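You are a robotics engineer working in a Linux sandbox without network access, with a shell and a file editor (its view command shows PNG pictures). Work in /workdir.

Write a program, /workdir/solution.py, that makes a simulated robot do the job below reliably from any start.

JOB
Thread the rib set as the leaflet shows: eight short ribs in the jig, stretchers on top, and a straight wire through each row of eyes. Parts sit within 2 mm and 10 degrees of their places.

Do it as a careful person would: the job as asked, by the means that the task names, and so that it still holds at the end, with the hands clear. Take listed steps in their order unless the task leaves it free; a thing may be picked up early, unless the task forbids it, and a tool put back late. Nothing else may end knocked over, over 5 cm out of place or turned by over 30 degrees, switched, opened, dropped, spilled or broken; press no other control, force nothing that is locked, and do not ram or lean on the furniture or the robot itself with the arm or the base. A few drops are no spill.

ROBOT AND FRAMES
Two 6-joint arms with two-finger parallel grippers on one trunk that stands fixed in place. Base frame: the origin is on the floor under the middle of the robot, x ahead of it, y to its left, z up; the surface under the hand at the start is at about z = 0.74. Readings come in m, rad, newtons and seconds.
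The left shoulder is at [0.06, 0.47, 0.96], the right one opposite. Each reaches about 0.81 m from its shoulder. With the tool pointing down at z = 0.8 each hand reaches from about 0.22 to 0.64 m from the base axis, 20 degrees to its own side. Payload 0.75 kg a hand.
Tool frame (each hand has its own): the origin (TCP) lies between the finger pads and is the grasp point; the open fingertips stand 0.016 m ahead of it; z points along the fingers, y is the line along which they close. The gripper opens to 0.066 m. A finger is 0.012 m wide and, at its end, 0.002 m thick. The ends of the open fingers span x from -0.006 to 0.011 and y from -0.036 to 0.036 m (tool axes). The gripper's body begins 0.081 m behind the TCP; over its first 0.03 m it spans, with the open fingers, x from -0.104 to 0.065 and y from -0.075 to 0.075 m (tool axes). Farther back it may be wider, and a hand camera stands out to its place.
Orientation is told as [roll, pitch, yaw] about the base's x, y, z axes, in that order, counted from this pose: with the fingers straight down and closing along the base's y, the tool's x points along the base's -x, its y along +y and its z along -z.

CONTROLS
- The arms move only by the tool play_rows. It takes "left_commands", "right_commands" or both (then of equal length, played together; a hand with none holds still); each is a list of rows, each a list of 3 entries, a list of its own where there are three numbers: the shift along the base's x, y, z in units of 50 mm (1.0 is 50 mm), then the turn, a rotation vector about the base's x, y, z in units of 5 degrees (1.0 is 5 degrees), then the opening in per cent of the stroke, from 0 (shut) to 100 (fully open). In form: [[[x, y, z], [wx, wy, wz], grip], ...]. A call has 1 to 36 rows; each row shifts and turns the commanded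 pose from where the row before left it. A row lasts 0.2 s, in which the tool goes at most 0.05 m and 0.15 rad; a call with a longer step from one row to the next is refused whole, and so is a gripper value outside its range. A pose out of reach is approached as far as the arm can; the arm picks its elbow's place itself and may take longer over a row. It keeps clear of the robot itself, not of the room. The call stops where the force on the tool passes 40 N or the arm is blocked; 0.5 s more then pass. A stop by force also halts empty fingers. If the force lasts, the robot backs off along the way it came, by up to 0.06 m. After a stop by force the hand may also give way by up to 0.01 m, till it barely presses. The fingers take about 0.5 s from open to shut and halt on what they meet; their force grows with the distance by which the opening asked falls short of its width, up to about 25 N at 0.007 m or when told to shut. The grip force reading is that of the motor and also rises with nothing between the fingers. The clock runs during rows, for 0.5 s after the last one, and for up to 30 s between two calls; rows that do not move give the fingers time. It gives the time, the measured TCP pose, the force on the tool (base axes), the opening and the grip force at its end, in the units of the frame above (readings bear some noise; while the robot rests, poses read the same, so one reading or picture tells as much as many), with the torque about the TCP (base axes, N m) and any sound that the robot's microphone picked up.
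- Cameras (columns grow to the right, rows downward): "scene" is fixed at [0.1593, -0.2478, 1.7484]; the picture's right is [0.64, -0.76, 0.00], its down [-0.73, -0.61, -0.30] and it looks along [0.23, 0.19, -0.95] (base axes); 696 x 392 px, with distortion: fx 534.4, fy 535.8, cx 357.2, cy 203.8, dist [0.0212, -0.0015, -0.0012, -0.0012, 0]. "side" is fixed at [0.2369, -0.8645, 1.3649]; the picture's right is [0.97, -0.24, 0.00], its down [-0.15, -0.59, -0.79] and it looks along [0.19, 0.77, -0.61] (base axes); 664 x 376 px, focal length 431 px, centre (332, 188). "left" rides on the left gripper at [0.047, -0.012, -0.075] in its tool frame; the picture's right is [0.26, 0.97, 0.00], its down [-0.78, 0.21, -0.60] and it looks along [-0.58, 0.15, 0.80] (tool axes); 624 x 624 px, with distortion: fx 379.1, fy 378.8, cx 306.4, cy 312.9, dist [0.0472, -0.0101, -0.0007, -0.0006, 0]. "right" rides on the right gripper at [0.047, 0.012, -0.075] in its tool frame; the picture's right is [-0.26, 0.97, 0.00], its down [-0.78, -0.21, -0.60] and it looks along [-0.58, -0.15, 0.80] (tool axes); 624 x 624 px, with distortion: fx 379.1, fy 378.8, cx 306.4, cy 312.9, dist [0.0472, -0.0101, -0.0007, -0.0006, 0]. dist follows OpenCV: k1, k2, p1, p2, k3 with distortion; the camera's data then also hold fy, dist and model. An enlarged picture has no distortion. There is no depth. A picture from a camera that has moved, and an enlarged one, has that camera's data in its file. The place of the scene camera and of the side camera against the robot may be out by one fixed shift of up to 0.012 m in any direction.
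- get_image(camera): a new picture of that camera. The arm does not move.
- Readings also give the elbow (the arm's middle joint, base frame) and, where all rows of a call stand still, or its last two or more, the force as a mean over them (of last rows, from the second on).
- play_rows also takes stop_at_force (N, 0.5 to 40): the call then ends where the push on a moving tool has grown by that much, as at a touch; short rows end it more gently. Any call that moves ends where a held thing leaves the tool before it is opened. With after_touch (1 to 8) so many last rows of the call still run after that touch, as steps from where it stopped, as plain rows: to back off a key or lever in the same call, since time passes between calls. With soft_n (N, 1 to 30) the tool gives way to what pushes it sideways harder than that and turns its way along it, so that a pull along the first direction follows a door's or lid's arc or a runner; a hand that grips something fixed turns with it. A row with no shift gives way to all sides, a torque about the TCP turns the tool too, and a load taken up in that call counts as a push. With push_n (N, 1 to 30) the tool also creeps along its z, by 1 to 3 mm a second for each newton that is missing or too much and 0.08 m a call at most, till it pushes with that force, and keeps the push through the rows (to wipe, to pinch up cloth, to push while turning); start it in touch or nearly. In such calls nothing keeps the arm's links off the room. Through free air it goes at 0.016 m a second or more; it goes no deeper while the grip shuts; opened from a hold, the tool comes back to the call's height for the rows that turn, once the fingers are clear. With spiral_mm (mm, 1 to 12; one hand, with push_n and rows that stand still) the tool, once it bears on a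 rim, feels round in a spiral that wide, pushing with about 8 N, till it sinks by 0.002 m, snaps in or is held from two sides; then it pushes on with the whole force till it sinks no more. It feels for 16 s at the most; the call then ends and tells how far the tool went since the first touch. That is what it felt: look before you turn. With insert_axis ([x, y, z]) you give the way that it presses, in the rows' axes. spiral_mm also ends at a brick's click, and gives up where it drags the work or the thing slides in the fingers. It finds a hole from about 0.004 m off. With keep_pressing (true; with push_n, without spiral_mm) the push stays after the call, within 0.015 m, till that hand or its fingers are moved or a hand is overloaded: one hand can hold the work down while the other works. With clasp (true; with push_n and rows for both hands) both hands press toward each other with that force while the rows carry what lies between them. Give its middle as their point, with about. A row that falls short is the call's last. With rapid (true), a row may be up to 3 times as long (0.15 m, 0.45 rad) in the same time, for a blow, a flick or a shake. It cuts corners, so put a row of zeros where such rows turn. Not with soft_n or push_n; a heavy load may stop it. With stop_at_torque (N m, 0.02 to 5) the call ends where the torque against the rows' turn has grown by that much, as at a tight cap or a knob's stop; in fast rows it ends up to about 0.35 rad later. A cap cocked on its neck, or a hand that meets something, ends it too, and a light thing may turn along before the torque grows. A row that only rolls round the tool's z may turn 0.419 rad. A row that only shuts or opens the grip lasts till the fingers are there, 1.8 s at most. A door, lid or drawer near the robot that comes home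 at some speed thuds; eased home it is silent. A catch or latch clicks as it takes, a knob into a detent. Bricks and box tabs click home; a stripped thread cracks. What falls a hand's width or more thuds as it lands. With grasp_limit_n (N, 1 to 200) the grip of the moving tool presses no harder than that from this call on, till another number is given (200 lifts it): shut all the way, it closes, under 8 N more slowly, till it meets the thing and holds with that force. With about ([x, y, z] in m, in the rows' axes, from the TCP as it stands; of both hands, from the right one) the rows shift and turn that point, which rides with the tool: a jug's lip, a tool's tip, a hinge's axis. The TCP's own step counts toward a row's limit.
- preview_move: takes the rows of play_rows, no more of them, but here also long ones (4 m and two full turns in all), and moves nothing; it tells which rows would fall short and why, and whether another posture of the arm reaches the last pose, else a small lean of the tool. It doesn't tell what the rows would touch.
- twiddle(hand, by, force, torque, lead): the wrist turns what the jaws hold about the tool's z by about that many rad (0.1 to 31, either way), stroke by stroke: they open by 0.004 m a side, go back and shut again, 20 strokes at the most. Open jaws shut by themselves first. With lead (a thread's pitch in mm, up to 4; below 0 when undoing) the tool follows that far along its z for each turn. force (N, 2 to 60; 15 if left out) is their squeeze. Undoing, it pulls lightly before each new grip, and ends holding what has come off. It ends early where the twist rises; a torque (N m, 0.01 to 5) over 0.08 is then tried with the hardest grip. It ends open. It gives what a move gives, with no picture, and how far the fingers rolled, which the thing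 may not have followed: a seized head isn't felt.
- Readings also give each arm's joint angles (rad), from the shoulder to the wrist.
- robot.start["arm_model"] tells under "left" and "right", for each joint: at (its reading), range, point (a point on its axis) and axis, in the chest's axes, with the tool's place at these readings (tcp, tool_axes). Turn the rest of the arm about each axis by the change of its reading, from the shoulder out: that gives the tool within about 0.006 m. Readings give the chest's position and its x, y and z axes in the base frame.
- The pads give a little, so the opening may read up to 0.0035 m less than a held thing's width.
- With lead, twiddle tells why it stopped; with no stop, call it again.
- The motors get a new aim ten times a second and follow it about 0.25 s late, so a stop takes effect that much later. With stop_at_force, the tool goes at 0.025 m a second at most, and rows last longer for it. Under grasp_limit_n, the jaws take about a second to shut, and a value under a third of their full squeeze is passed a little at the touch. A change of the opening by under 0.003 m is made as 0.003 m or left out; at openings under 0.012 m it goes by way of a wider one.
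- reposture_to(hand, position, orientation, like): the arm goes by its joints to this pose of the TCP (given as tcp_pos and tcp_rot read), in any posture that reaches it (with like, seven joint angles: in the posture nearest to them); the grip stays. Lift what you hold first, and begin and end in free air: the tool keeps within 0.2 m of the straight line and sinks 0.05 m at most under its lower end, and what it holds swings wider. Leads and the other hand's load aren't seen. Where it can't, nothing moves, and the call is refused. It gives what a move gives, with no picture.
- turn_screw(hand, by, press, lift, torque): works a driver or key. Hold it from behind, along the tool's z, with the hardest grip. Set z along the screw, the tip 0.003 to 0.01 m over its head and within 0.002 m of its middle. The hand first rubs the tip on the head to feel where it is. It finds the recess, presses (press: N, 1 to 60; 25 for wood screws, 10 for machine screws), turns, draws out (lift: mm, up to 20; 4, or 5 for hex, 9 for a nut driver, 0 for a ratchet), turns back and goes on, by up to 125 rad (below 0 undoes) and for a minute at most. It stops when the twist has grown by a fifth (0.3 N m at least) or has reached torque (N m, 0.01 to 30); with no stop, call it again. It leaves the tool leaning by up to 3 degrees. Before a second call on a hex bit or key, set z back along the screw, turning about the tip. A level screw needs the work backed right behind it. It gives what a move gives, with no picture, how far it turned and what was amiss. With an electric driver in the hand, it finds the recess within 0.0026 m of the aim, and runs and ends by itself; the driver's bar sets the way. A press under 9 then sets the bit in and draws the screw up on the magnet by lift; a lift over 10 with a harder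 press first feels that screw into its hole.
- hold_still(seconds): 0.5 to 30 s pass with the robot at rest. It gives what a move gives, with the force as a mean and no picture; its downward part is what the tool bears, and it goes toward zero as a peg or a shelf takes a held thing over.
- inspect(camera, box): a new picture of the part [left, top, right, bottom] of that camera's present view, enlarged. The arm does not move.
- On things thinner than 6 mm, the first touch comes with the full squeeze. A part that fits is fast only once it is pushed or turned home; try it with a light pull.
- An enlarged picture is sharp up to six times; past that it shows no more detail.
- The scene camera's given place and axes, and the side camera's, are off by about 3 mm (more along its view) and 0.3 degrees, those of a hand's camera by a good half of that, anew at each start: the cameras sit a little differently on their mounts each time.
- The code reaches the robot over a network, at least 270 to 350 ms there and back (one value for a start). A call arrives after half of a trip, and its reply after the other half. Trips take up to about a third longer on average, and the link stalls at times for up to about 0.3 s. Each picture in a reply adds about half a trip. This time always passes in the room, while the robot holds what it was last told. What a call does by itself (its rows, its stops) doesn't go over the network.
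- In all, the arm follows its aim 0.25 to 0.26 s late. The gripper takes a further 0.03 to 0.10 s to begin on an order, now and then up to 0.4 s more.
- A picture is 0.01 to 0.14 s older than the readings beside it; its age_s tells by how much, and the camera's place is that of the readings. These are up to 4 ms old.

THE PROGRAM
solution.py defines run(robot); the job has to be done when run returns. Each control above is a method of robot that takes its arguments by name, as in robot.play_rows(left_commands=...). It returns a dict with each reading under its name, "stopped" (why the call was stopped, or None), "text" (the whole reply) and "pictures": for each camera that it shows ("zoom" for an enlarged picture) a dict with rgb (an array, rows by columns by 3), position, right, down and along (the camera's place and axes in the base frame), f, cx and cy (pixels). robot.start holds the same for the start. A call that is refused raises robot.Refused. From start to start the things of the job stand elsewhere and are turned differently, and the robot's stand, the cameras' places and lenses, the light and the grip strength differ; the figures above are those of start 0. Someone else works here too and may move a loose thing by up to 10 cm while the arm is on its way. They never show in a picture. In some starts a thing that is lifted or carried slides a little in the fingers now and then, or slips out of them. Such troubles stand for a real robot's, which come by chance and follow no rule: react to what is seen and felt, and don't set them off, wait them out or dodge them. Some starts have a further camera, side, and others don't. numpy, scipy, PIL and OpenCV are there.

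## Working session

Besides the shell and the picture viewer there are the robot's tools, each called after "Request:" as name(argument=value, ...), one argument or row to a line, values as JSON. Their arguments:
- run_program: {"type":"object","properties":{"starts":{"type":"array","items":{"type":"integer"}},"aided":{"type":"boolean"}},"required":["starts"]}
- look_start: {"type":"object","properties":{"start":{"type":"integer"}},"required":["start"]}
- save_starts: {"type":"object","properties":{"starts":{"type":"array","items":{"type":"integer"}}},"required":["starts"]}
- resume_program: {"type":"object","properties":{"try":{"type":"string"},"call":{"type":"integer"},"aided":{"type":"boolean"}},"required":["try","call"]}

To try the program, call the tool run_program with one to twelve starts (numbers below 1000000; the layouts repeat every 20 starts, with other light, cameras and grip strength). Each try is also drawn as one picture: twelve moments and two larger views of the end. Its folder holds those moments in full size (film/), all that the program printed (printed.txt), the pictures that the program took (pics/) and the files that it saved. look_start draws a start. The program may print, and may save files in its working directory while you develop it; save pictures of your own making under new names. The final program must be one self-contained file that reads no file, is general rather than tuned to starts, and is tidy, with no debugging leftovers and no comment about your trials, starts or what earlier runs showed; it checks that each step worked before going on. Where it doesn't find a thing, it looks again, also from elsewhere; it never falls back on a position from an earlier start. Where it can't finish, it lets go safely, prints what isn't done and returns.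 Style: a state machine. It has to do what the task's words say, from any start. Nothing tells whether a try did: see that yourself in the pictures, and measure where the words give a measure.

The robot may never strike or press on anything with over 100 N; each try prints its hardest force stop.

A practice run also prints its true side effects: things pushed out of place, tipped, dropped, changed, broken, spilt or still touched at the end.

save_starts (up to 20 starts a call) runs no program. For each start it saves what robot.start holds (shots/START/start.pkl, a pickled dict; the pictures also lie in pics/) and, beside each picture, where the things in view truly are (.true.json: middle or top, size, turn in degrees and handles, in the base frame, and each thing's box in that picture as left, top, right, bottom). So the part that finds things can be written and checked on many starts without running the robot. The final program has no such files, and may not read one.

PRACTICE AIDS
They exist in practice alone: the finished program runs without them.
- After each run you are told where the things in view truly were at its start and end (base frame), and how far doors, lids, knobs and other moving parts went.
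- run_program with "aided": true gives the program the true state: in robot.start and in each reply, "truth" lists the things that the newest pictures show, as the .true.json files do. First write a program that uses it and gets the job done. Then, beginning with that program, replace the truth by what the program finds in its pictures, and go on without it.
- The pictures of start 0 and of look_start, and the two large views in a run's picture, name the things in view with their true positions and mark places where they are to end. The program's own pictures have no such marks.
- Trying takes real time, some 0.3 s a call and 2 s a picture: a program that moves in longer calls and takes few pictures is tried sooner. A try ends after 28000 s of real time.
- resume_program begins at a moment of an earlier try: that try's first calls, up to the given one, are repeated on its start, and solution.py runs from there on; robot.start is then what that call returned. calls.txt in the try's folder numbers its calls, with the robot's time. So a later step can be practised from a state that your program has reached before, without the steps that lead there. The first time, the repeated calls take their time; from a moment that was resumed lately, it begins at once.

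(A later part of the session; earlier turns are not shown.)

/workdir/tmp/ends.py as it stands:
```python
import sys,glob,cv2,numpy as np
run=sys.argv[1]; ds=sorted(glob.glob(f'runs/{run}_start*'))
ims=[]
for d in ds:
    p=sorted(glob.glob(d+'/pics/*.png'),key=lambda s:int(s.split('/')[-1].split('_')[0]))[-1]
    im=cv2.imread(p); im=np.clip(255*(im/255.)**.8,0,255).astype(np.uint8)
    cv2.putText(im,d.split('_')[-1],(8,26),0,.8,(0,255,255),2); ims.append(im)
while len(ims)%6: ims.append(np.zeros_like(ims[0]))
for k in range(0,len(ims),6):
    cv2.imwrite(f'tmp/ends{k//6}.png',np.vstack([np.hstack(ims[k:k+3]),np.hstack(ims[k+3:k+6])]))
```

Request:
run_program(
  starts=[103312,114413,125514,136615,147716,158817,169918,171019,182120,193232,204346,215458],
)

```text
start 103312: the program ran to its end; ended at 1044 s after 379 calls; force stops 0; side effects: none; picture: runs/039_start103312/film.png
truly, at the start (base frame, m): threading jig middle [0.41, -0.115, 0.756], turned -90.0 degrees; short black rib middle [0.411, 0.232, 0.764], turned -88.0 degrees; short black rib middle [0.411, 0.208, 0.764], turned -88.0 degrees; short black rib middle [0.419, 0.184, 0.764], turned 92.0 degrees; short black rib middle [0.413, 0.16, 0.764], turned -88.0 degrees; short black rib middle [0.414, 0.136, 0.764], turned -88.0 degrees; short black rib middle [0.421, 0.112, 0.764], turned 92.0 degrees; short black rib middle [0.415, 0.088, 0.764], turned -88.0 degrees; short black rib middle [0.416, 0.064, 0.764], turned -88.0 degrees; straight wire middle [0.455, -0.405, 0.759], turned -126.0 degrees; straight wire middle [0.426, -0.384, 0.759], turned -126.0 degrees; long rib holder middle [0.417, 0.148, 0.754], turned -88.0 degrees; wire holder middle [0.441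, -0.394, 0.75], turned -126.0 degrees; red cloth middle [0.743, 0.295, 0.761], its own corners [[0.693, 0.401, 0.755], [0.747, 0.332, 0.741], [0.676, 0.146, 0.741], [0.781, 0.347, 0.741]], 27% lying open
truly, at the end (base frame, m): threading jig middle [0.41, -0.115, 0.756], turned -90.0 degrees; short black rib middle [0.406, -0.148, 0.765], turned -90.0 degrees; short black rib middle [0.407, -0.17, 0.765], turned -90.0 degrees; short black rib middle [0.406, -0.104, 0.765], turned -90.0 degrees; short black rib middle [0.407, -0.082, 0.765], turned -90.0 degrees; short black rib middle [0.407, -0.038, 0.765], turned -90.0 degrees; short black rib middle [0.407, -0.192, 0.765], turned -90.0 degrees; short black rib middle [0.407, -0.06, 0.765], turned -90.0 degrees; short black rib middle [0.407, -0.126, 0.765], turned -90.0 degrees; straight wire middle [0.295, -0.115, 0.767], turned 90.0 degrees; straight wire middle [0.545, -0.115, 0.762], turned 90.0 degrees; wire holder middle [0.44, -0.394, 0.75], turned -126.0 degrees; long rib holder middle [0.416, 0.149, 0.754], turned -88.0 degrees
Setback: a rib is missing.

start 114413: the program ran to its end; ended at 898 s after 340 calls; force stops 0; side effects: none; picture: runs/039_start114413/film.png
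truly, at the start (base frame, m): threading jig middle [0.41, -0.015, 0.756], turned -90.0 degrees; short black rib middle [0.408, 0.325, 0.764], turned -86.0 degrees; short black rib middle [0.409, 0.301, 0.764], turned -86.0 degrees; short black rib middle [0.417, 0.277, 0.764], turned 94.0 degrees; short black rib middle [0.412, 0.253, 0.764], turned -86.0 degrees; short black rib middle [0.414, 0.229, 0.764], turned -86.0 degrees; short black rib middle [0.422, 0.205, 0.764], turned 94.0 degrees; short black rib middle [0.417, 0.181, 0.764], turned -86.0 degrees; short black rib middle [0.418, 0.157, 0.764], turned -86.0 degrees; straight wire middle [0.426, -0.289, 0.759], turned -80.0 degrees; straight wire middle [0.391, -0.295, 0.759], turned -80.0 degrees; long rib holder middle [0.416, 0.241, 0.754], turned -86.0 degrees; wire holder middle [0.409, -0.292, 0.75], turned -80.0 degrees
truly, at the end (base frame, m): threading jig middle [0.41, -0.015, 0.756], turned -90.0 degrees; short black rib middle [0.406, 0.062, 0.765], turned -90.0 degrees; short black rib middle [0.406, 0.04, 0.765], turned -90.0 degrees; short black rib middle [0.407, -0.092, 0.765], turned -90.0 degrees; short black rib middle [0.407, 0.018, 0.765], turned -90.0 degrees; short black rib middle [0.407, -0.026, 0.765], turned -90.0 degrees; short black rib middle [0.407, -0.004, 0.765], turned -90.0 degrees; short black rib middle [0.407, -0.07, 0.765], turned -90.0 degrees; short black rib middle [0.407, -0.048, 0.765], turned -90.0 degrees; straight wire middle [0.545, -0.015, 0.762], turned -90.0 degrees; straight wire middle [0.295, -0.016, 0.767], turned -90.0 degrees; wire holder middle [0.408, -0.292, 0.75], turned -80.0 degrees; long rib holder middle [0.417, 0.239, 0.754],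 turned -86.0 degrees

start 125514: the program ran to its end; ended at 962 s after 365 calls; force stops 0; side effects: none; picture: runs/039_start125514/film.png
truly, at the start (base frame, m): threading jig middle [0.41, -0.115, 0.756], turned -90.0 degrees; short black rib middle [0.407, 0.229, 0.764], turned -90.0 degrees; short black rib middle [0.407, 0.205, 0.764], turned -90.0 degrees; short black rib middle [0.413, 0.181, 0.764], turned 90.0 degrees; short black rib middle [0.407, 0.157, 0.764], turned -90.0 degrees; short black rib middle [0.407, 0.133, 0.764], turned -90.0 degrees; short black rib middle [0.413, 0.109, 0.764], turned 90.0 degrees; short black rib middle [0.407, 0.085, 0.764], turned -90.0 degrees; short black rib middle [0.407, 0.061, 0.764], turned -90.0 degrees; straight wire middle [0.471, -0.403, 0.759], turned -80.0 degrees; straight wire middle [0.435, -0.409, 0.759], turned -80.0 degrees; long rib holder middle [0.41, 0.145, 0.754], turned -90.0 degrees
truly, at the end (base frame, m): threading jig middle [0.41, -0.115, 0.756], turned -90.0 degrees; short black rib middle [0.407, -0.148, 0.765], turned -90.0 degrees; short black rib middle [0.407, -0.17, 0.765], turned -90.0 degrees; short black rib middle [0.406, -0.104, 0.765], turned -90.0 degrees; short black rib middle [0.407, -0.038, 0.765], turned -90.0 degrees; short black rib middle [0.407, -0.126, 0.765], turned -90.0 degrees; short black rib middle [0.407, -0.192, 0.765], turned -90.0 degrees; short black rib middle [0.407, -0.06, 0.765], turned -90.0 degrees; short black rib middle [0.407, -0.082, 0.765], turned -90.0 degrees; straight wire middle [0.545, -0.116, 0.762], turned -90.0 degrees; straight wire middle [0.295, -0.114, 0.767], turned -90.0 degrees;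 wire holder middle [0.453, -0.406, 0.75], turned -80.0 degrees; long rib holder middle [0.41, 0.146, 0.754], turned -90.0 degrees

start 136615: the program ran to its end; ended at 964 s after 361 calls; force stops 0; side effects: none; picture: runs/039_start136615/film.png
truly, at the start (base frame, m): threading jig middle [0.46, -0.015, 0.756], turned -90.0 degrees; short black rib middle [0.457, 0.329, 0.764], turned -90.0 degrees; short black rib middle [0.457, 0.305, 0.764], turned -90.0 degrees; short black rib middle [0.463, 0.281, 0.764], turned 90.0 degrees; short black rib middle [0.457, 0.257, 0.764], turned -90.0 degrees; short black rib middle [0.457, 0.233, 0.764], turned -90.0 degrees; short black rib middle [0.463, 0.209, 0.764], turned 90.0 degrees; short black rib middle [0.457, 0.185, 0.764], turned -90.0 degrees; short black rib middle [0.457, 0.161, 0.764], turned -90.0 degrees; straight wire middle [0.486, -0.29, 0.759], turned -92.0 degrees; straight wire middle [0.45, -0.288, 0.759], turned -92.0 degrees; wire holder middle [0.468, -0.289, 0.75], turned -92.0 degrees; long rib holder middle [0.46, 0.245, 0.754], turned -90.0 degrees
truly, at the end (base frame, m): threading jig middle [0.46, -0.015, 0.756], turned -90.0 degrees; short black rib middle [0.457, -0.07, 0.765], turned -90.0 degrees; short black rib middle [0.457, -0.004, 0.765], turned -90.0 degrees; short black rib middle [0.456, 0.062, 0.765], turned -90.0 degrees; short black rib middle [0.456, 0.04, 0.765], turned -90.0 degrees; short black rib middle [0.457, 0.018, 0.765], turned -90.0 degrees; short black rib middle [0.457, -0.092, 0.765], turned -90.0 degrees; short black rib middle [0.457, -0.026, 0.765], turned -90.0 degrees; short black rib middle [0.457, -0.048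, 0.765], turned -90.0 degrees; straight wire middle [0.345, -0.015, 0.767], turned 90.0 degrees; straight wire middle [0.595, -0.016, 0.762], turned 90.0 degrees; wire holder middle [0.467, -0.289, 0.75], turned -92.0 degrees; long rib holder middle [0.46, 0.246, 0.754], turned -90.0 degrees

start 147716: the program ran to its end; ended at 861 s after 322 calls; force stops 0; side effects: none; picture: runs/039_start147716/film.png
truly, at the start (base frame, m): threading jig middle [0.41, -0.015, 0.756], turned -90.0 degrees; short black rib middle [0.407, 0.329, 0.764], turned -90.0 degrees; short black rib middle [0.407, 0.305, 0.764], turned -90.0 degrees; short black rib middle [0.413, 0.281, 0.764], turned 90.0 degrees; short black rib middle [0.407, 0.257, 0.764], turned -90.0 degrees; short black rib middle [0.407, 0.233, 0.764], turned -90.0 degrees; short black rib middle [0.413, 0.209, 0.764], turned 90.0 degrees; short black rib middle [0.407, 0.185, 0.764], turned -90.0 degrees; short black rib middle [0.407, 0.161, 0.764], turned -90.0 degrees; straight wire middle [0.446, -0.349, 0.759], turned -111.0 degrees; straight wire middle [0.412, -0.336, 0.759], turned -111.0 degrees; long rib holder middle [0.41, 0.245, 0.754], turned -90.0 degrees
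truly, at the end (base frame, m): threading jig middle [0.41, -0.015, 0.756], turned -90.0 degrees; short black rib middle [0.407, 0.018, 0.765], turned -90.0 degrees; short black rib middle [0.407, 0.062, 0.765], turned -90.0 degrees; short black rib middle [0.407, -0.092, 0.765], turned -90.0 degrees; short black rib middle [0.407, -0.004, 0.765], turned -90.0 degrees; short black rib middle [0.407, -0.026, 0.765], turned -90.0 degrees; short black rib middle [0.407, 0.04, 0.765], turned -90.0 degrees; short black rib middle [0.407, -0.07, 0.765], turned -90.0 degrees; short black rib middle [0.407, -0.048, 0.765], turned -90.0 degrees; straight wire middle [0.295, -0.015, 0.767], turned 90.0 degrees; straight wire middle [0.545, -0.015, 0.762], turned 90.0 degrees; wire holder middle [0.428, -0.343, 0.75], turned -111.0 degrees; long rib holder middle [0.409, 0.247, 0.754], turned -90.0 degrees

start 158817: the program ran to its end; ended at 1072 s after 411 calls; force stops 0; side effects: none; picture: runs/039_start158817/film.png
truly, at the start (base frame, m): threading jig middle [0.41, -0.115, 0.756], turned -90.0 degrees; short black rib middle [0.407, 0.229, 0.764], turned -90.0 degrees; short black rib middle [0.407, 0.205, 0.764], turned -90.0 degrees; short black rib middle [0.413, 0.181, 0.764], turned 90.0 degrees; short black rib middle [0.407, 0.157, 0.764], turned -90.0 degrees; short black rib middle [0.407, 0.133, 0.764], turned -90.0 degrees; short black rib middle [0.413, 0.109, 0.764], turned 90.0 degrees; short black rib middle [0.407, 0.085, 0.764], turned -90.0 degrees; short black rib middle [0.407, 0.061, 0.764], turned -90.0 degrees; straight wire middle [0.427, -0.398, 0.759], turned -90.0 degrees; straight wire middle [0.391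, -0.398, 0.759], turned -90.0 degrees; long rib holder middle [0.41, 0.145, 0.754], turned -90.0 degrees; red cloth middle [0.743, 0.295, 0.761], its own corners [[0.693, 0.401, 0.755], [0.747, 0.332, 0.741], [0.676, 0.146, 0.741], [0.781, 0.347, 0.741]], 27% lying open; rib set leaflet middle [0.753, -0.093, 0.873], turned -86.0 degrees
truly, at the end (base frame, m): threading jig middle [0.41, -0.115, 0.756], turned -90.0 degrees; short black rib middle [0.407, -0.148, 0.765], turned -90.0 degrees; short black rib middle [0.407, -0.17, 0.765], turned -90.0 degrees; short black rib middle [0.407, -0.104, 0.765], turned -90.0 degrees; short black rib middle [0.407, -0.082, 0.765], turned -90.0 degrees; short black rib middle [0.407, -0.038, 0.765], turned -90.0 degrees; short black rib middle [0.407, -0.192, 0.765], turned -90.0 degrees; short black rib middle [0.407, -0.06, 0.765], turned -90.0 degrees; short black rib middle [0.407, -0.126, 0.765], turned -90.0 degrees; straight wire middle [0.295, -0.114, 0.767], turned -90.0 degrees; straight wire middle [0.545, -0.115, 0.762], turned -90.0 degrees; wire holder middle [0.409, -0.398, 0.75], turned -90.0 degrees; long rib holder middle [0.41, 0.145, 0.754], turned -90.0 degrees
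Setback: the wire catches.

start 169918: the program ran to its end; ended at 891 s after 334 calls; force stops 0; side effects: none; picture: runs/039_start169918/film.png
truly, at the start (base frame, m): threading jig middle [0.41, 0.035, 0.756], turned -90.0 degrees; short black rib middle [0.409, 0.378, 0.764], turned -89.0 degrees; short black rib middle [0.409, 0.354, 0.764], turned -89.0 degrees; short black rib middle [0.417, 0.33, 0.764], turned 91.0 degrees; short black rib middle [0.41, 0.306, 0.764], turned -89.0 degrees; short black rib middle [0.411, 0.282, 0.764], turned -89.0 degrees; short black rib middle [0.418, 0.258, 0.764], turned 91.0 degrees; short black rib middle [0.412, 0.234, 0.764], turned -89.0 degrees; short black rib middle [0.413, 0.21, 0.764], turned -89.0 degrees; straight wire middle [0.437, -0.251, 0.759], turned -88.0 degrees; straight wire middle [0.401, -0.253, 0.759], turned -88.0 degrees; long rib holder middle [0.414, 0.294, 0.754], turned -89.0 degrees; wire holder middle [0.419, -0.252, 0.75], turned -88.0 degrees
truly, at the end (base frame, m): threading jig middle [0.41, 0.035, 0.756], turned -90.0 degrees; short black rib middle [0.407, 0.046, 0.765], turned -90.0 degrees; short black rib middle [0.406, 0.068, 0.765], turned -90.0 degrees; short black rib middle [0.407, 0.002, 0.765], turned -90.0 degrees; short black rib middle [0.407, 0.09, 0.765], turned -90.0 degrees; short black rib middle [0.407, 0.112, 0.765], turned -90.0 degrees; short black rib middle [0.406, 0.024, 0.765], turned -90.0 degrees; short black rib middle [0.407, -0.02, 0.765], turned -90.0 degrees; short black rib middle [0.407, -0.042, 0.765], turned -90.0 degrees; straight wire middle [0.545, 0.036, 0.762], turned -90.0 degrees; straight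 wire middle [0.295, 0.035, 0.767], turned -90.0 degrees; long rib holder middle [0.414, 0.295, 0.754], turned -89.0 degrees; wire holder middle [0.414, -0.252, 0.75], turned -89.0 degrees; red rosette middle [0.435, -0.775, 0.76], turned -90.0 degrees; buffer spring middle [0.5, -0.775, 0.762], turned -90.0 degrees; short shaft middle [0.565, -0.775, 0.836], turned -90.0 degrees

start 171019: the program ran to its end; ended at 875 s after 327 calls; force stops 0; side effects: none; picture: runs/039_start171019/film.png
truly, at the start (base frame, m): threading jig middle [0.46, 0.035, 0.756], turned -90.0 degrees; short black rib middle [0.457, 0.379, 0.764], turned -90.0 degrees; short black rib middle [0.457, 0.355, 0.764], turned -90.0 degrees; short black rib middle [0.463, 0.331, 0.764], turned 90.0 degrees; short black rib middle [0.457, 0.307, 0.764], turned -90.0 degrees; short black rib middle [0.457, 0.283, 0.764], turned -90.0 degrees; short black rib middle [0.463, 0.259, 0.764], turned 90.0 degrees; short black rib middle [0.457, 0.235, 0.764], turned -90.0 degrees; short black rib middle [0.457, 0.211, 0.764], turned -90.0 degrees; straight wire middle [0.494, -0.265, 0.759], turned -86.0 degrees; straight wire middle [0.459, -0.268, 0.759], turned -86.0 degrees; long rib holder middle [0.46, 0.295, 0.754], turned -90.0 degrees; wire holder middle [0.476, -0.267, 0.75], turned -86.0 degrees; rib set leaflet middle [0.767, 0.062, 0.873], turned -89.0 degrees
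truly, at the end (base frame, m): threading jig middle [0.46, 0.035, 0.756], turned -90.0 degrees; short black rib middle [0.457, 0.068, 0.765], turned -90.0 degrees; short black rib middle [0.457, 0.046, 0.765], turned -90.0 degrees; short black rib middle [0.457, 0.09, 0.765], turned -90.0 degrees; short black rib middle [0.457, 0.112, 0.765], turned -90.0 degrees; short black rib middle [0.457, 0.024, 0.765], turned -90.0 degrees; short black rib middle [0.457, -0.042, 0.765], turned -90.0 degrees; short black rib middle [0.457, 0.002, 0.765], turned -90.0 degrees; short black rib middle [0.457, -0.02, 0.765], turned -90.0 degrees; straight wire middle [0.595, 0.035, 0.762], turned -90.0 degrees; straight wire middle [0.345, 0.035, 0.767], turned -90.0 degrees; long rib holder middle [0.46, 0.294, 0.754], turned -90.0 degrees; wire holder middle [0.476, -0.267, 0.75], turned -86.0 degrees; red rosette middle [0.485, -0.775, 0.76], turned -90.0 degrees; buffer spring middle [0.55, -0.775, 0.762], turned -90.0 degrees

start 182120: the program ran to its end; ended at 974 s after 373 calls; force stops 0; side effects: none; picture: runs/039_start182120/film.png
truly, at the start (base frame, m): threading jig middle [0.41, -0.115, 0.756], turned -90.0 degrees; short black rib middle [0.407, 0.229, 0.764], turned -90.0 degrees; short black rib middle [0.407, 0.205, 0.764], turned -90.0 degrees; short black rib middle [0.413, 0.181, 0.764], turned 90.0 degrees; short black rib middle [0.407, 0.157, 0.764], turned -90.0 degrees; short black rib middle [0.407, 0.133, 0.764], turned -90.0 degrees; short black rib middle [0.413, 0.109, 0.764], turned 90.0 degrees; short black rib middle [0.407, 0.085, 0.764], turned -90.0 degrees; short black rib middle [0.407, 0.061, 0.764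], turned -90.0 degrees; straight wire middle [0.401, -0.405, 0.759], turned -110.0 degrees; straight wire middle [0.367, -0.392, 0.759], turned -110.0 degrees; long rib holder middle [0.41, 0.145, 0.754], turned -90.0 degrees; wire holder middle [0.384, -0.399, 0.75], turned -110.0 degrees; rib set leaflet middle [0.742, -0.116, 0.873], turned -81.0 degrees; red cloth middle [0.743, 0.295, 0.761], its own corners [[0.693, 0.401, 0.755], [0.747, 0.332, 0.741], [0.676, 0.146, 0.741], [0.781, 0.347, 0.741]], 27% lying open
truly, at the end (base frame, m): threading jig middle [0.41, -0.115, 0.756], turned -90.0 degrees; short black rib middle [0.407, -0.148, 0.765], turned -90.0 degrees; short black rib middle [0.407, -0.17, 0.765], turned -90.0 degrees; short black rib middle [0.407, -0.082, 0.765], turned -90.0 degrees; short black rib middle [0.407, -0.038, 0.765], turned -90.0 degrees; short black rib middle [0.406, -0.104, 0.765], turned -90.0 degrees; short black rib middle [0.407, -0.192, 0.765], turned -90.0 degrees; short black rib middle [0.406, -0.06, 0.765], turned -90.0 degrees; short black rib middle [0.407, -0.126, 0.765], turned -90.0 degrees; straight wire middle [0.295, -0.115, 0.767], turned 90.0 degrees; straight wire middle [0.545, -0.116, 0.762], turned 90.0 degrees; wire holder middle [0.383, -0.398, 0.75], turned -110.0 degrees; long rib holder middle [0.41, 0.145, 0.754], turned -90.0 degrees

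start 193232: the program ran to its end; ended at 997 s after 376 calls; force stops 0; side effects: none; picture: runs/039_start193232/film.png
truly, at the start (base frame, m): threading jig middle [0.41, -0.115, 0.756], turned -90.0 degrees; short black rib middle [0.411, 0.232, 0.764], turned -88.0 degrees; short black rib middle [0.411, 0.208, 0.764], turned -88.0 degrees; short black rib middle [0.419, 0.184, 0.764], turned 92.0 degrees; short black rib middle [0.413, 0.16, 0.764], turned -88.0 degrees; short black rib middle [0.414, 0.136, 0.764], turned -88.0 degrees; short black rib middle [0.421, 0.112, 0.764], turned 92.0 degrees; short black rib middle [0.415, 0.088, 0.764], turned -88.0 degrees; short black rib middle [0.416, 0.064, 0.764], turned -88.0 degrees; straight wire middle [0.455, -0.405, 0.759], turned -126.0 degrees; straight wire middle [0.426, -0.384, 0.759], turned -126.0 degrees; long rib holder middle [0.417, 0.148, 0.754], turned -88.0 degrees; wire holder middle [0.441, -0.394, 0.75], turned -126.0 degrees
truly, at the end (base frame, m): threading jig middle [0.41, -0.115, 0.756], turned -90.0 degrees; short black rib middle [0.407, -0.17, 0.765], turned -90.0 degrees; short black rib middle [0.406, -0.038, 0.765], turned -90.0 degrees; short black rib middle [0.407, -0.104, 0.765], turned -90.0 degrees; short black rib middle [0.406, -0.082, 0.765], turned -90.0 degrees; short black rib middle [0.407, -0.126, 0.765], turned -90.0 degrees; short black rib middle [0.407, -0.192, 0.765], turned -90.0 degrees; short black rib middle [0.406, -0.06, 0.765], turned -90.0 degrees; short black rib middle [0.407, -0.148, 0.765], turned -90.0 degrees; straight wire middle [0.295, -0.114, 0.767], turned 90.0 degrees; straight wire middle [0.545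, -0.115, 0.762], turned 90.0 degrees; wire holder middle [0.441, -0.394, 0.75], turned -126.0 degrees; long rib holder middle [0.417, 0.149, 0.754], turned -88.0 degrees

start 204346: the program ran to its end; ended at 1008 s after 397 calls; force stops 0; side effects: none; picture: runs/039_start204346/film.png
truly, at the start (base frame, m): threading jig middle [0.46, -0.115, 0.756], turned -90.0 degrees; short black rib middle [0.457, 0.229, 0.764], turned -90.0 degrees; short black rib middle [0.457, 0.205, 0.764], turned -90.0 degrees; short black rib middle [0.463, 0.181, 0.764], turned 90.0 degrees; short black rib middle [0.457, 0.157, 0.764], turned -90.0 degrees; short black rib middle [0.457, 0.133, 0.764], turned -90.0 degrees; short black rib middle [0.463, 0.109, 0.764], turned 90.0 degrees; short black rib middle [0.457, 0.085, 0.764], turned -90.0 degrees; short black rib middle [0.457, 0.061, 0.764], turned -90.0 degrees; straight wire middle [0.457, -0.378, 0.759], turned -92.0 degrees; straight wire middle [0.421, -0.376, 0.759], turned -92.0 degrees; long rib holder middle [0.46, 0.145, 0.754], turned -90.0 degrees; wire holder middle [0.439, -0.377, 0.75], turned -92.0 degrees
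truly, at the end (base frame, m): threading jig middle [0.46, -0.115, 0.756], turned -90.0 degrees; short black rib middle [0.457, -0.082, 0.765], turned -90.0 degrees; short black rib middle [0.457, -0.148, 0.765], turned -90.0 degrees; short black rib middle [0.456, -0.104, 0.765], turned -90.0 degrees; short black rib middle [0.457, -0.126, 0.765], turned -90.0 degrees; short black rib middle [0.457, -0.06, 0.765], turned -90.0 degrees; short black rib middle [0.457, -0.192, 0.765], turned -90.0 degrees; short black rib middle [0.457, -0.038, 0.765], turned -90.0 degrees; short black rib middle [0.457, -0.17, 0.765], turned -90.0 degrees; straight wire middle [0.595, -0.115, 0.762], turned -90.0 degrees; straight wire middle [0.345, -0.115, 0.767], turned -90.0 degrees; wire holder middle [0.44, -0.377, 0.75], turned -92.0 degrees; long rib holder middle [0.46, 0.145, 0.754], turned -90.0 degrees

start 215458: the program ran to its end; ended at 833 s after 308 calls; force stops 0; side effects: none; picture: runs/039_start215458/film.png
truly, at the start (base frame, m): threading jig middle [0.41, 0.035, 0.756], turned -90.0 degrees; short black rib middle [0.409, 0.378, 0.764], turned -89.0 degrees; short black rib middle [0.409, 0.354, 0.764], turned -89.0 degrees; short black rib middle [0.417, 0.33, 0.764], turned 91.0 degrees; short black rib middle [0.41, 0.306, 0.764], turned -89.0 degrees; short black rib middle [0.411, 0.282, 0.764], turned -89.0 degrees; short black rib middle [0.418, 0.258, 0.764], turned 91.0 degrees; short black rib middle [0.412, 0.234, 0.764], turned -89.0 degrees; short black rib middle [0.413, 0.21, 0.764], turned -89.0 degrees; straight wire middle [0.437, -0.251, 0.759], turned -88.0 degrees; straight wire middle [0.401, -0.253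, 0.759], turned -88.0 degrees; long rib holder middle [0.414, 0.294, 0.754], turned -89.0 degrees; wire holder middle [0.419, -0.252, 0.75], turned -88.0 degrees; rib set leaflet middle [0.714, 0.052, 0.873], turned -93.0 degrees
truly, at the end (base frame, m): threading jig middle [0.41, 0.035, 0.756], turned -90.0 degrees; short black rib middle [0.407, 0.046, 0.765], turned -90.0 degrees; short black rib middle [0.406, 0.068, 0.765], turned -90.0 degrees; short black rib middle [0.407, 0.002, 0.765], turned -90.0 degrees; short black rib middle [0.406, 0.09, 0.765], turned -90.0 degrees; short black rib middle [0.406, 0.112, 0.765], turned -90.0 degrees; short black rib middle [0.407, 0.024, 0.765], turned -90.0 degrees; short black rib middle [0.407, -0.02, 0.765], turned -90.0 degrees; short black rib middle [0.407, -0.042, 0.765], turned -90.0 degrees; straight wire middle [0.545, 0.036, 0.762], turned -90.0 degrees; straight wire middle [0.295, 0.034, 0.767], turned -90.0 degrees; long rib holder middle [0.414, 0.293, 0.754], turned -88.0 degrees; wire holder middle [0.417, -0.252, 0.75], turned -88.0 degrees; buffer spring middle [0.5, -0.775, 0.762], turned -90.0 degrees
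```

```bash
cd /workdir && cp solution.py tmp/final_v3.py && cmp solution.py src/final.py && wc -l solution.py && python3 tmp/ends.py 039 && ls tmp/ends*.png && ls runs | tail -15
```

```text
1627 solution.py
tmp/ends0.png
tmp/ends1.png
036_start70409
036_start81110
036_start92211
039_start103312
039_start114413
039_start125514
039_start136615
039_start147716
039_start158817
039_start169918
039_start171019
039_start182120
039_start193232
039_start204346
039_start215458
```

View /workdir/tmp/ends0.png

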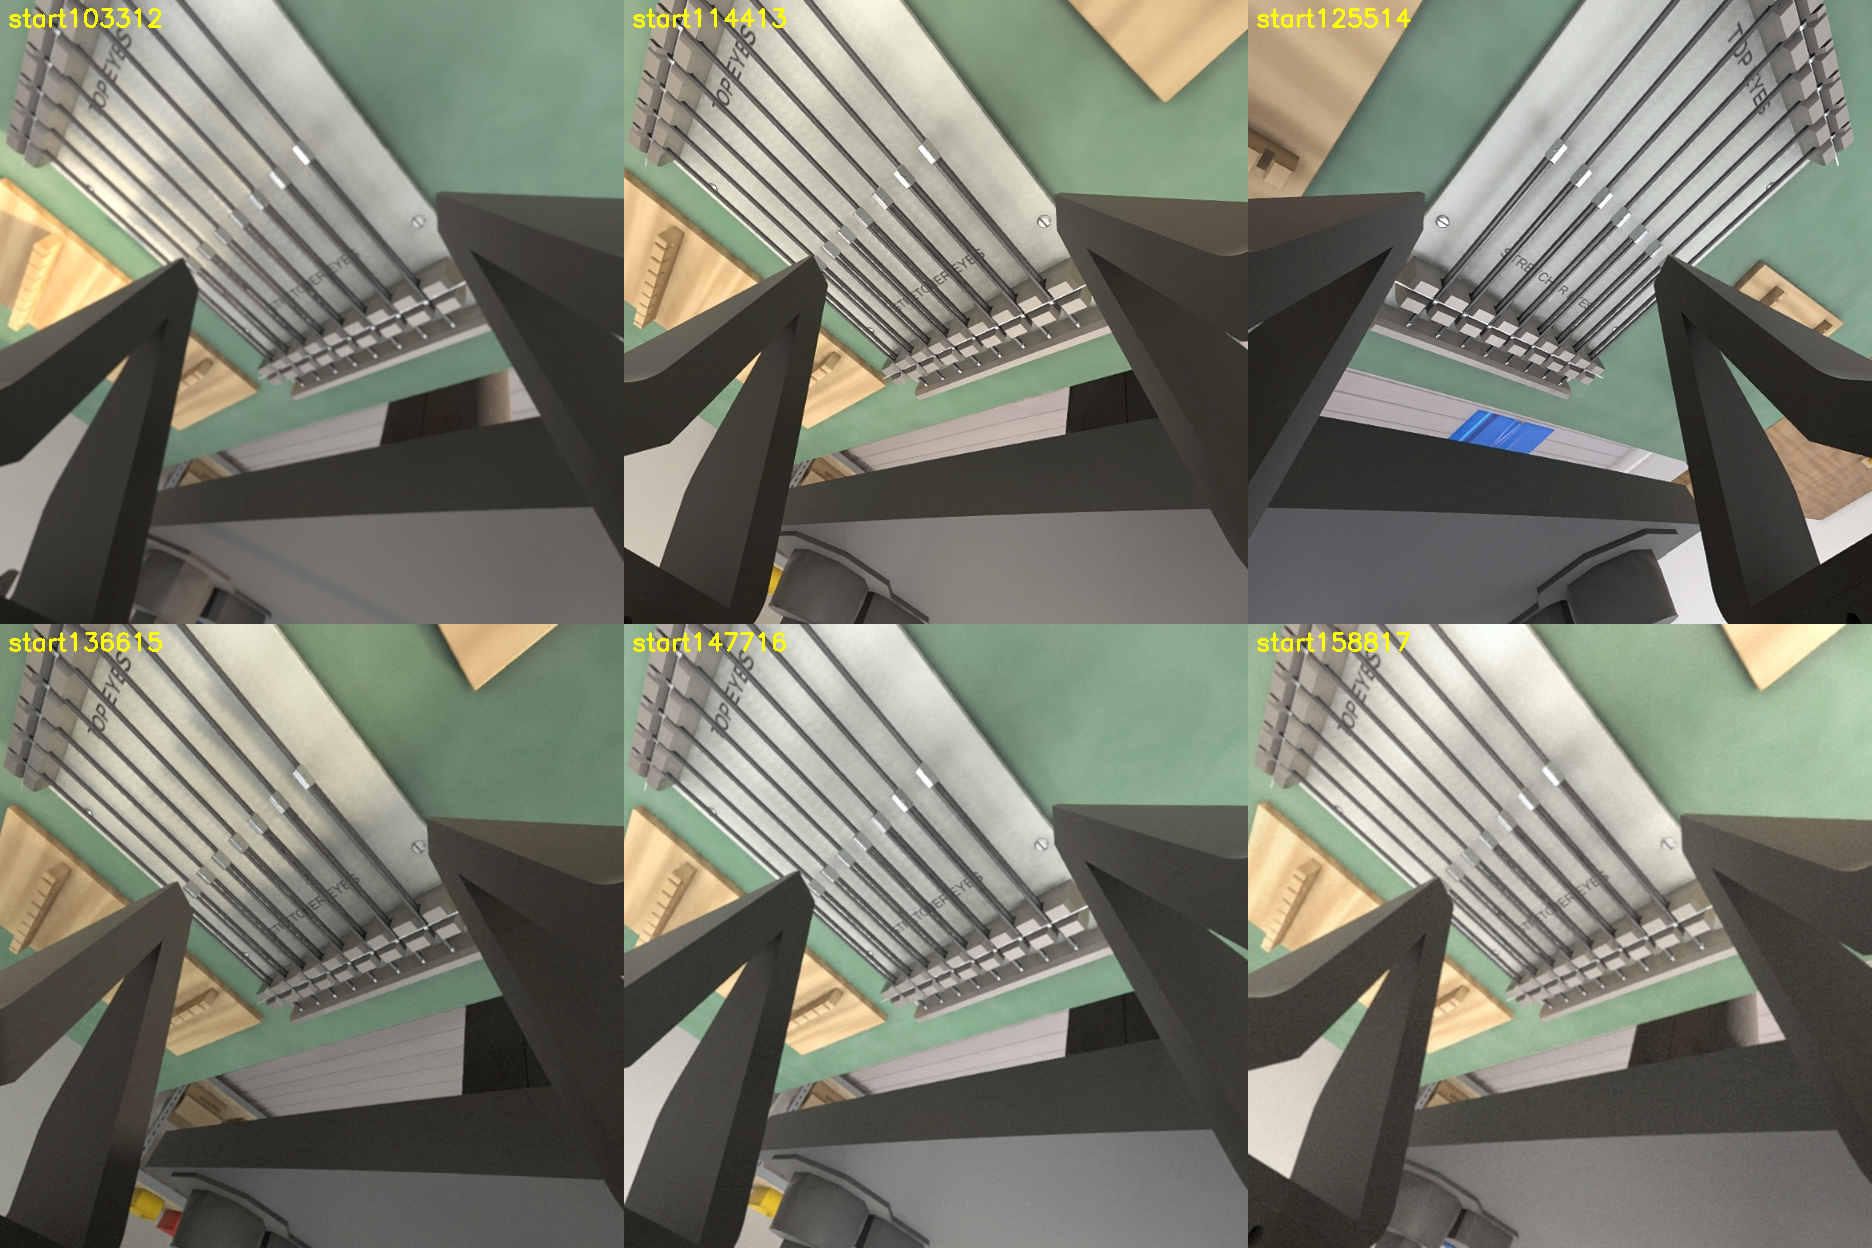

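View /workdir/tmp/ends1.png

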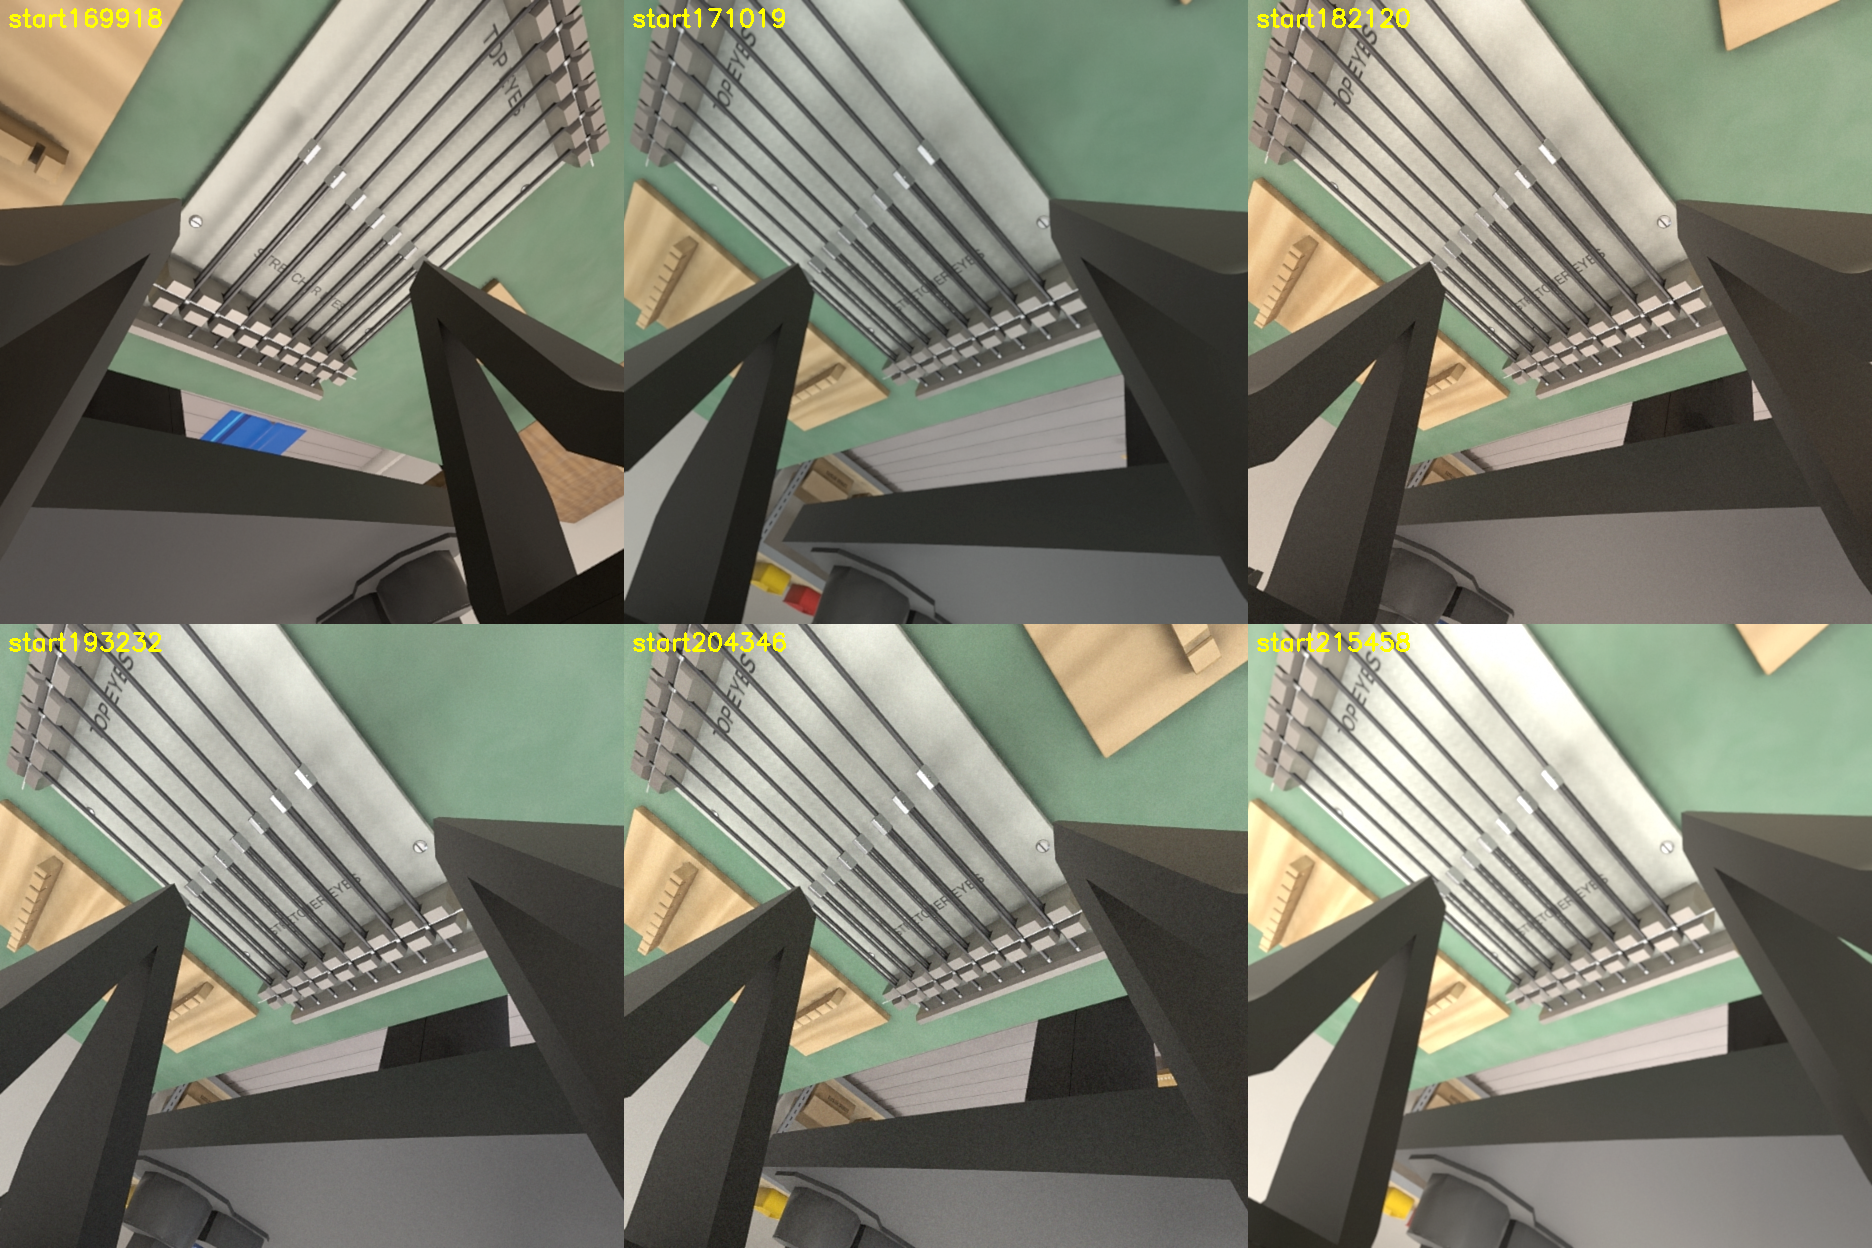

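```bash
cd /workdir && for s in 103312 158817; do echo "== $s"; ls runs/039_start$s | head -20; cat runs/039_start$s/printed.txt; done; cat tmp/ends.py
```

```text
== 103312
calls.txt
film
film.png
pics
printed.txt
solution.py
Setback: a rib is missing.
== 158817
calls.txt
film
film.png
pics
printed.txt
solution.py
Setback: the wire catches.
import sys,glob,cv2,numpy as np
run=sys.argv[1]; ds=sorted(glob.glob(f'runs/{run}_start*'))
ims=[]
for d in ds:
    p=sorted(glob.glob(d+'/pics/*.png'),key=lambda s:int(s.split('/')[-1].split('_')[0]))[-1]
    im=cv2.imread(p); im=np.clip(255*(im/255.)**.8,0,255).astype(np.uint8)
    cv2.putText(im,d.split('_')[-1],(8,26),0,.8,(0,255,255),2); ims.append(im)
while len(ims)%6: ims.append(np.zeros_like(ims[0]))
for k in range(0,len(ims),6):
    cv2.imwrite(f'tmp/ends{k//6}.png',np.vstack([np.hstack(ims[k:k+3]),np.hstack(ims[k+3:k+6])]))
```

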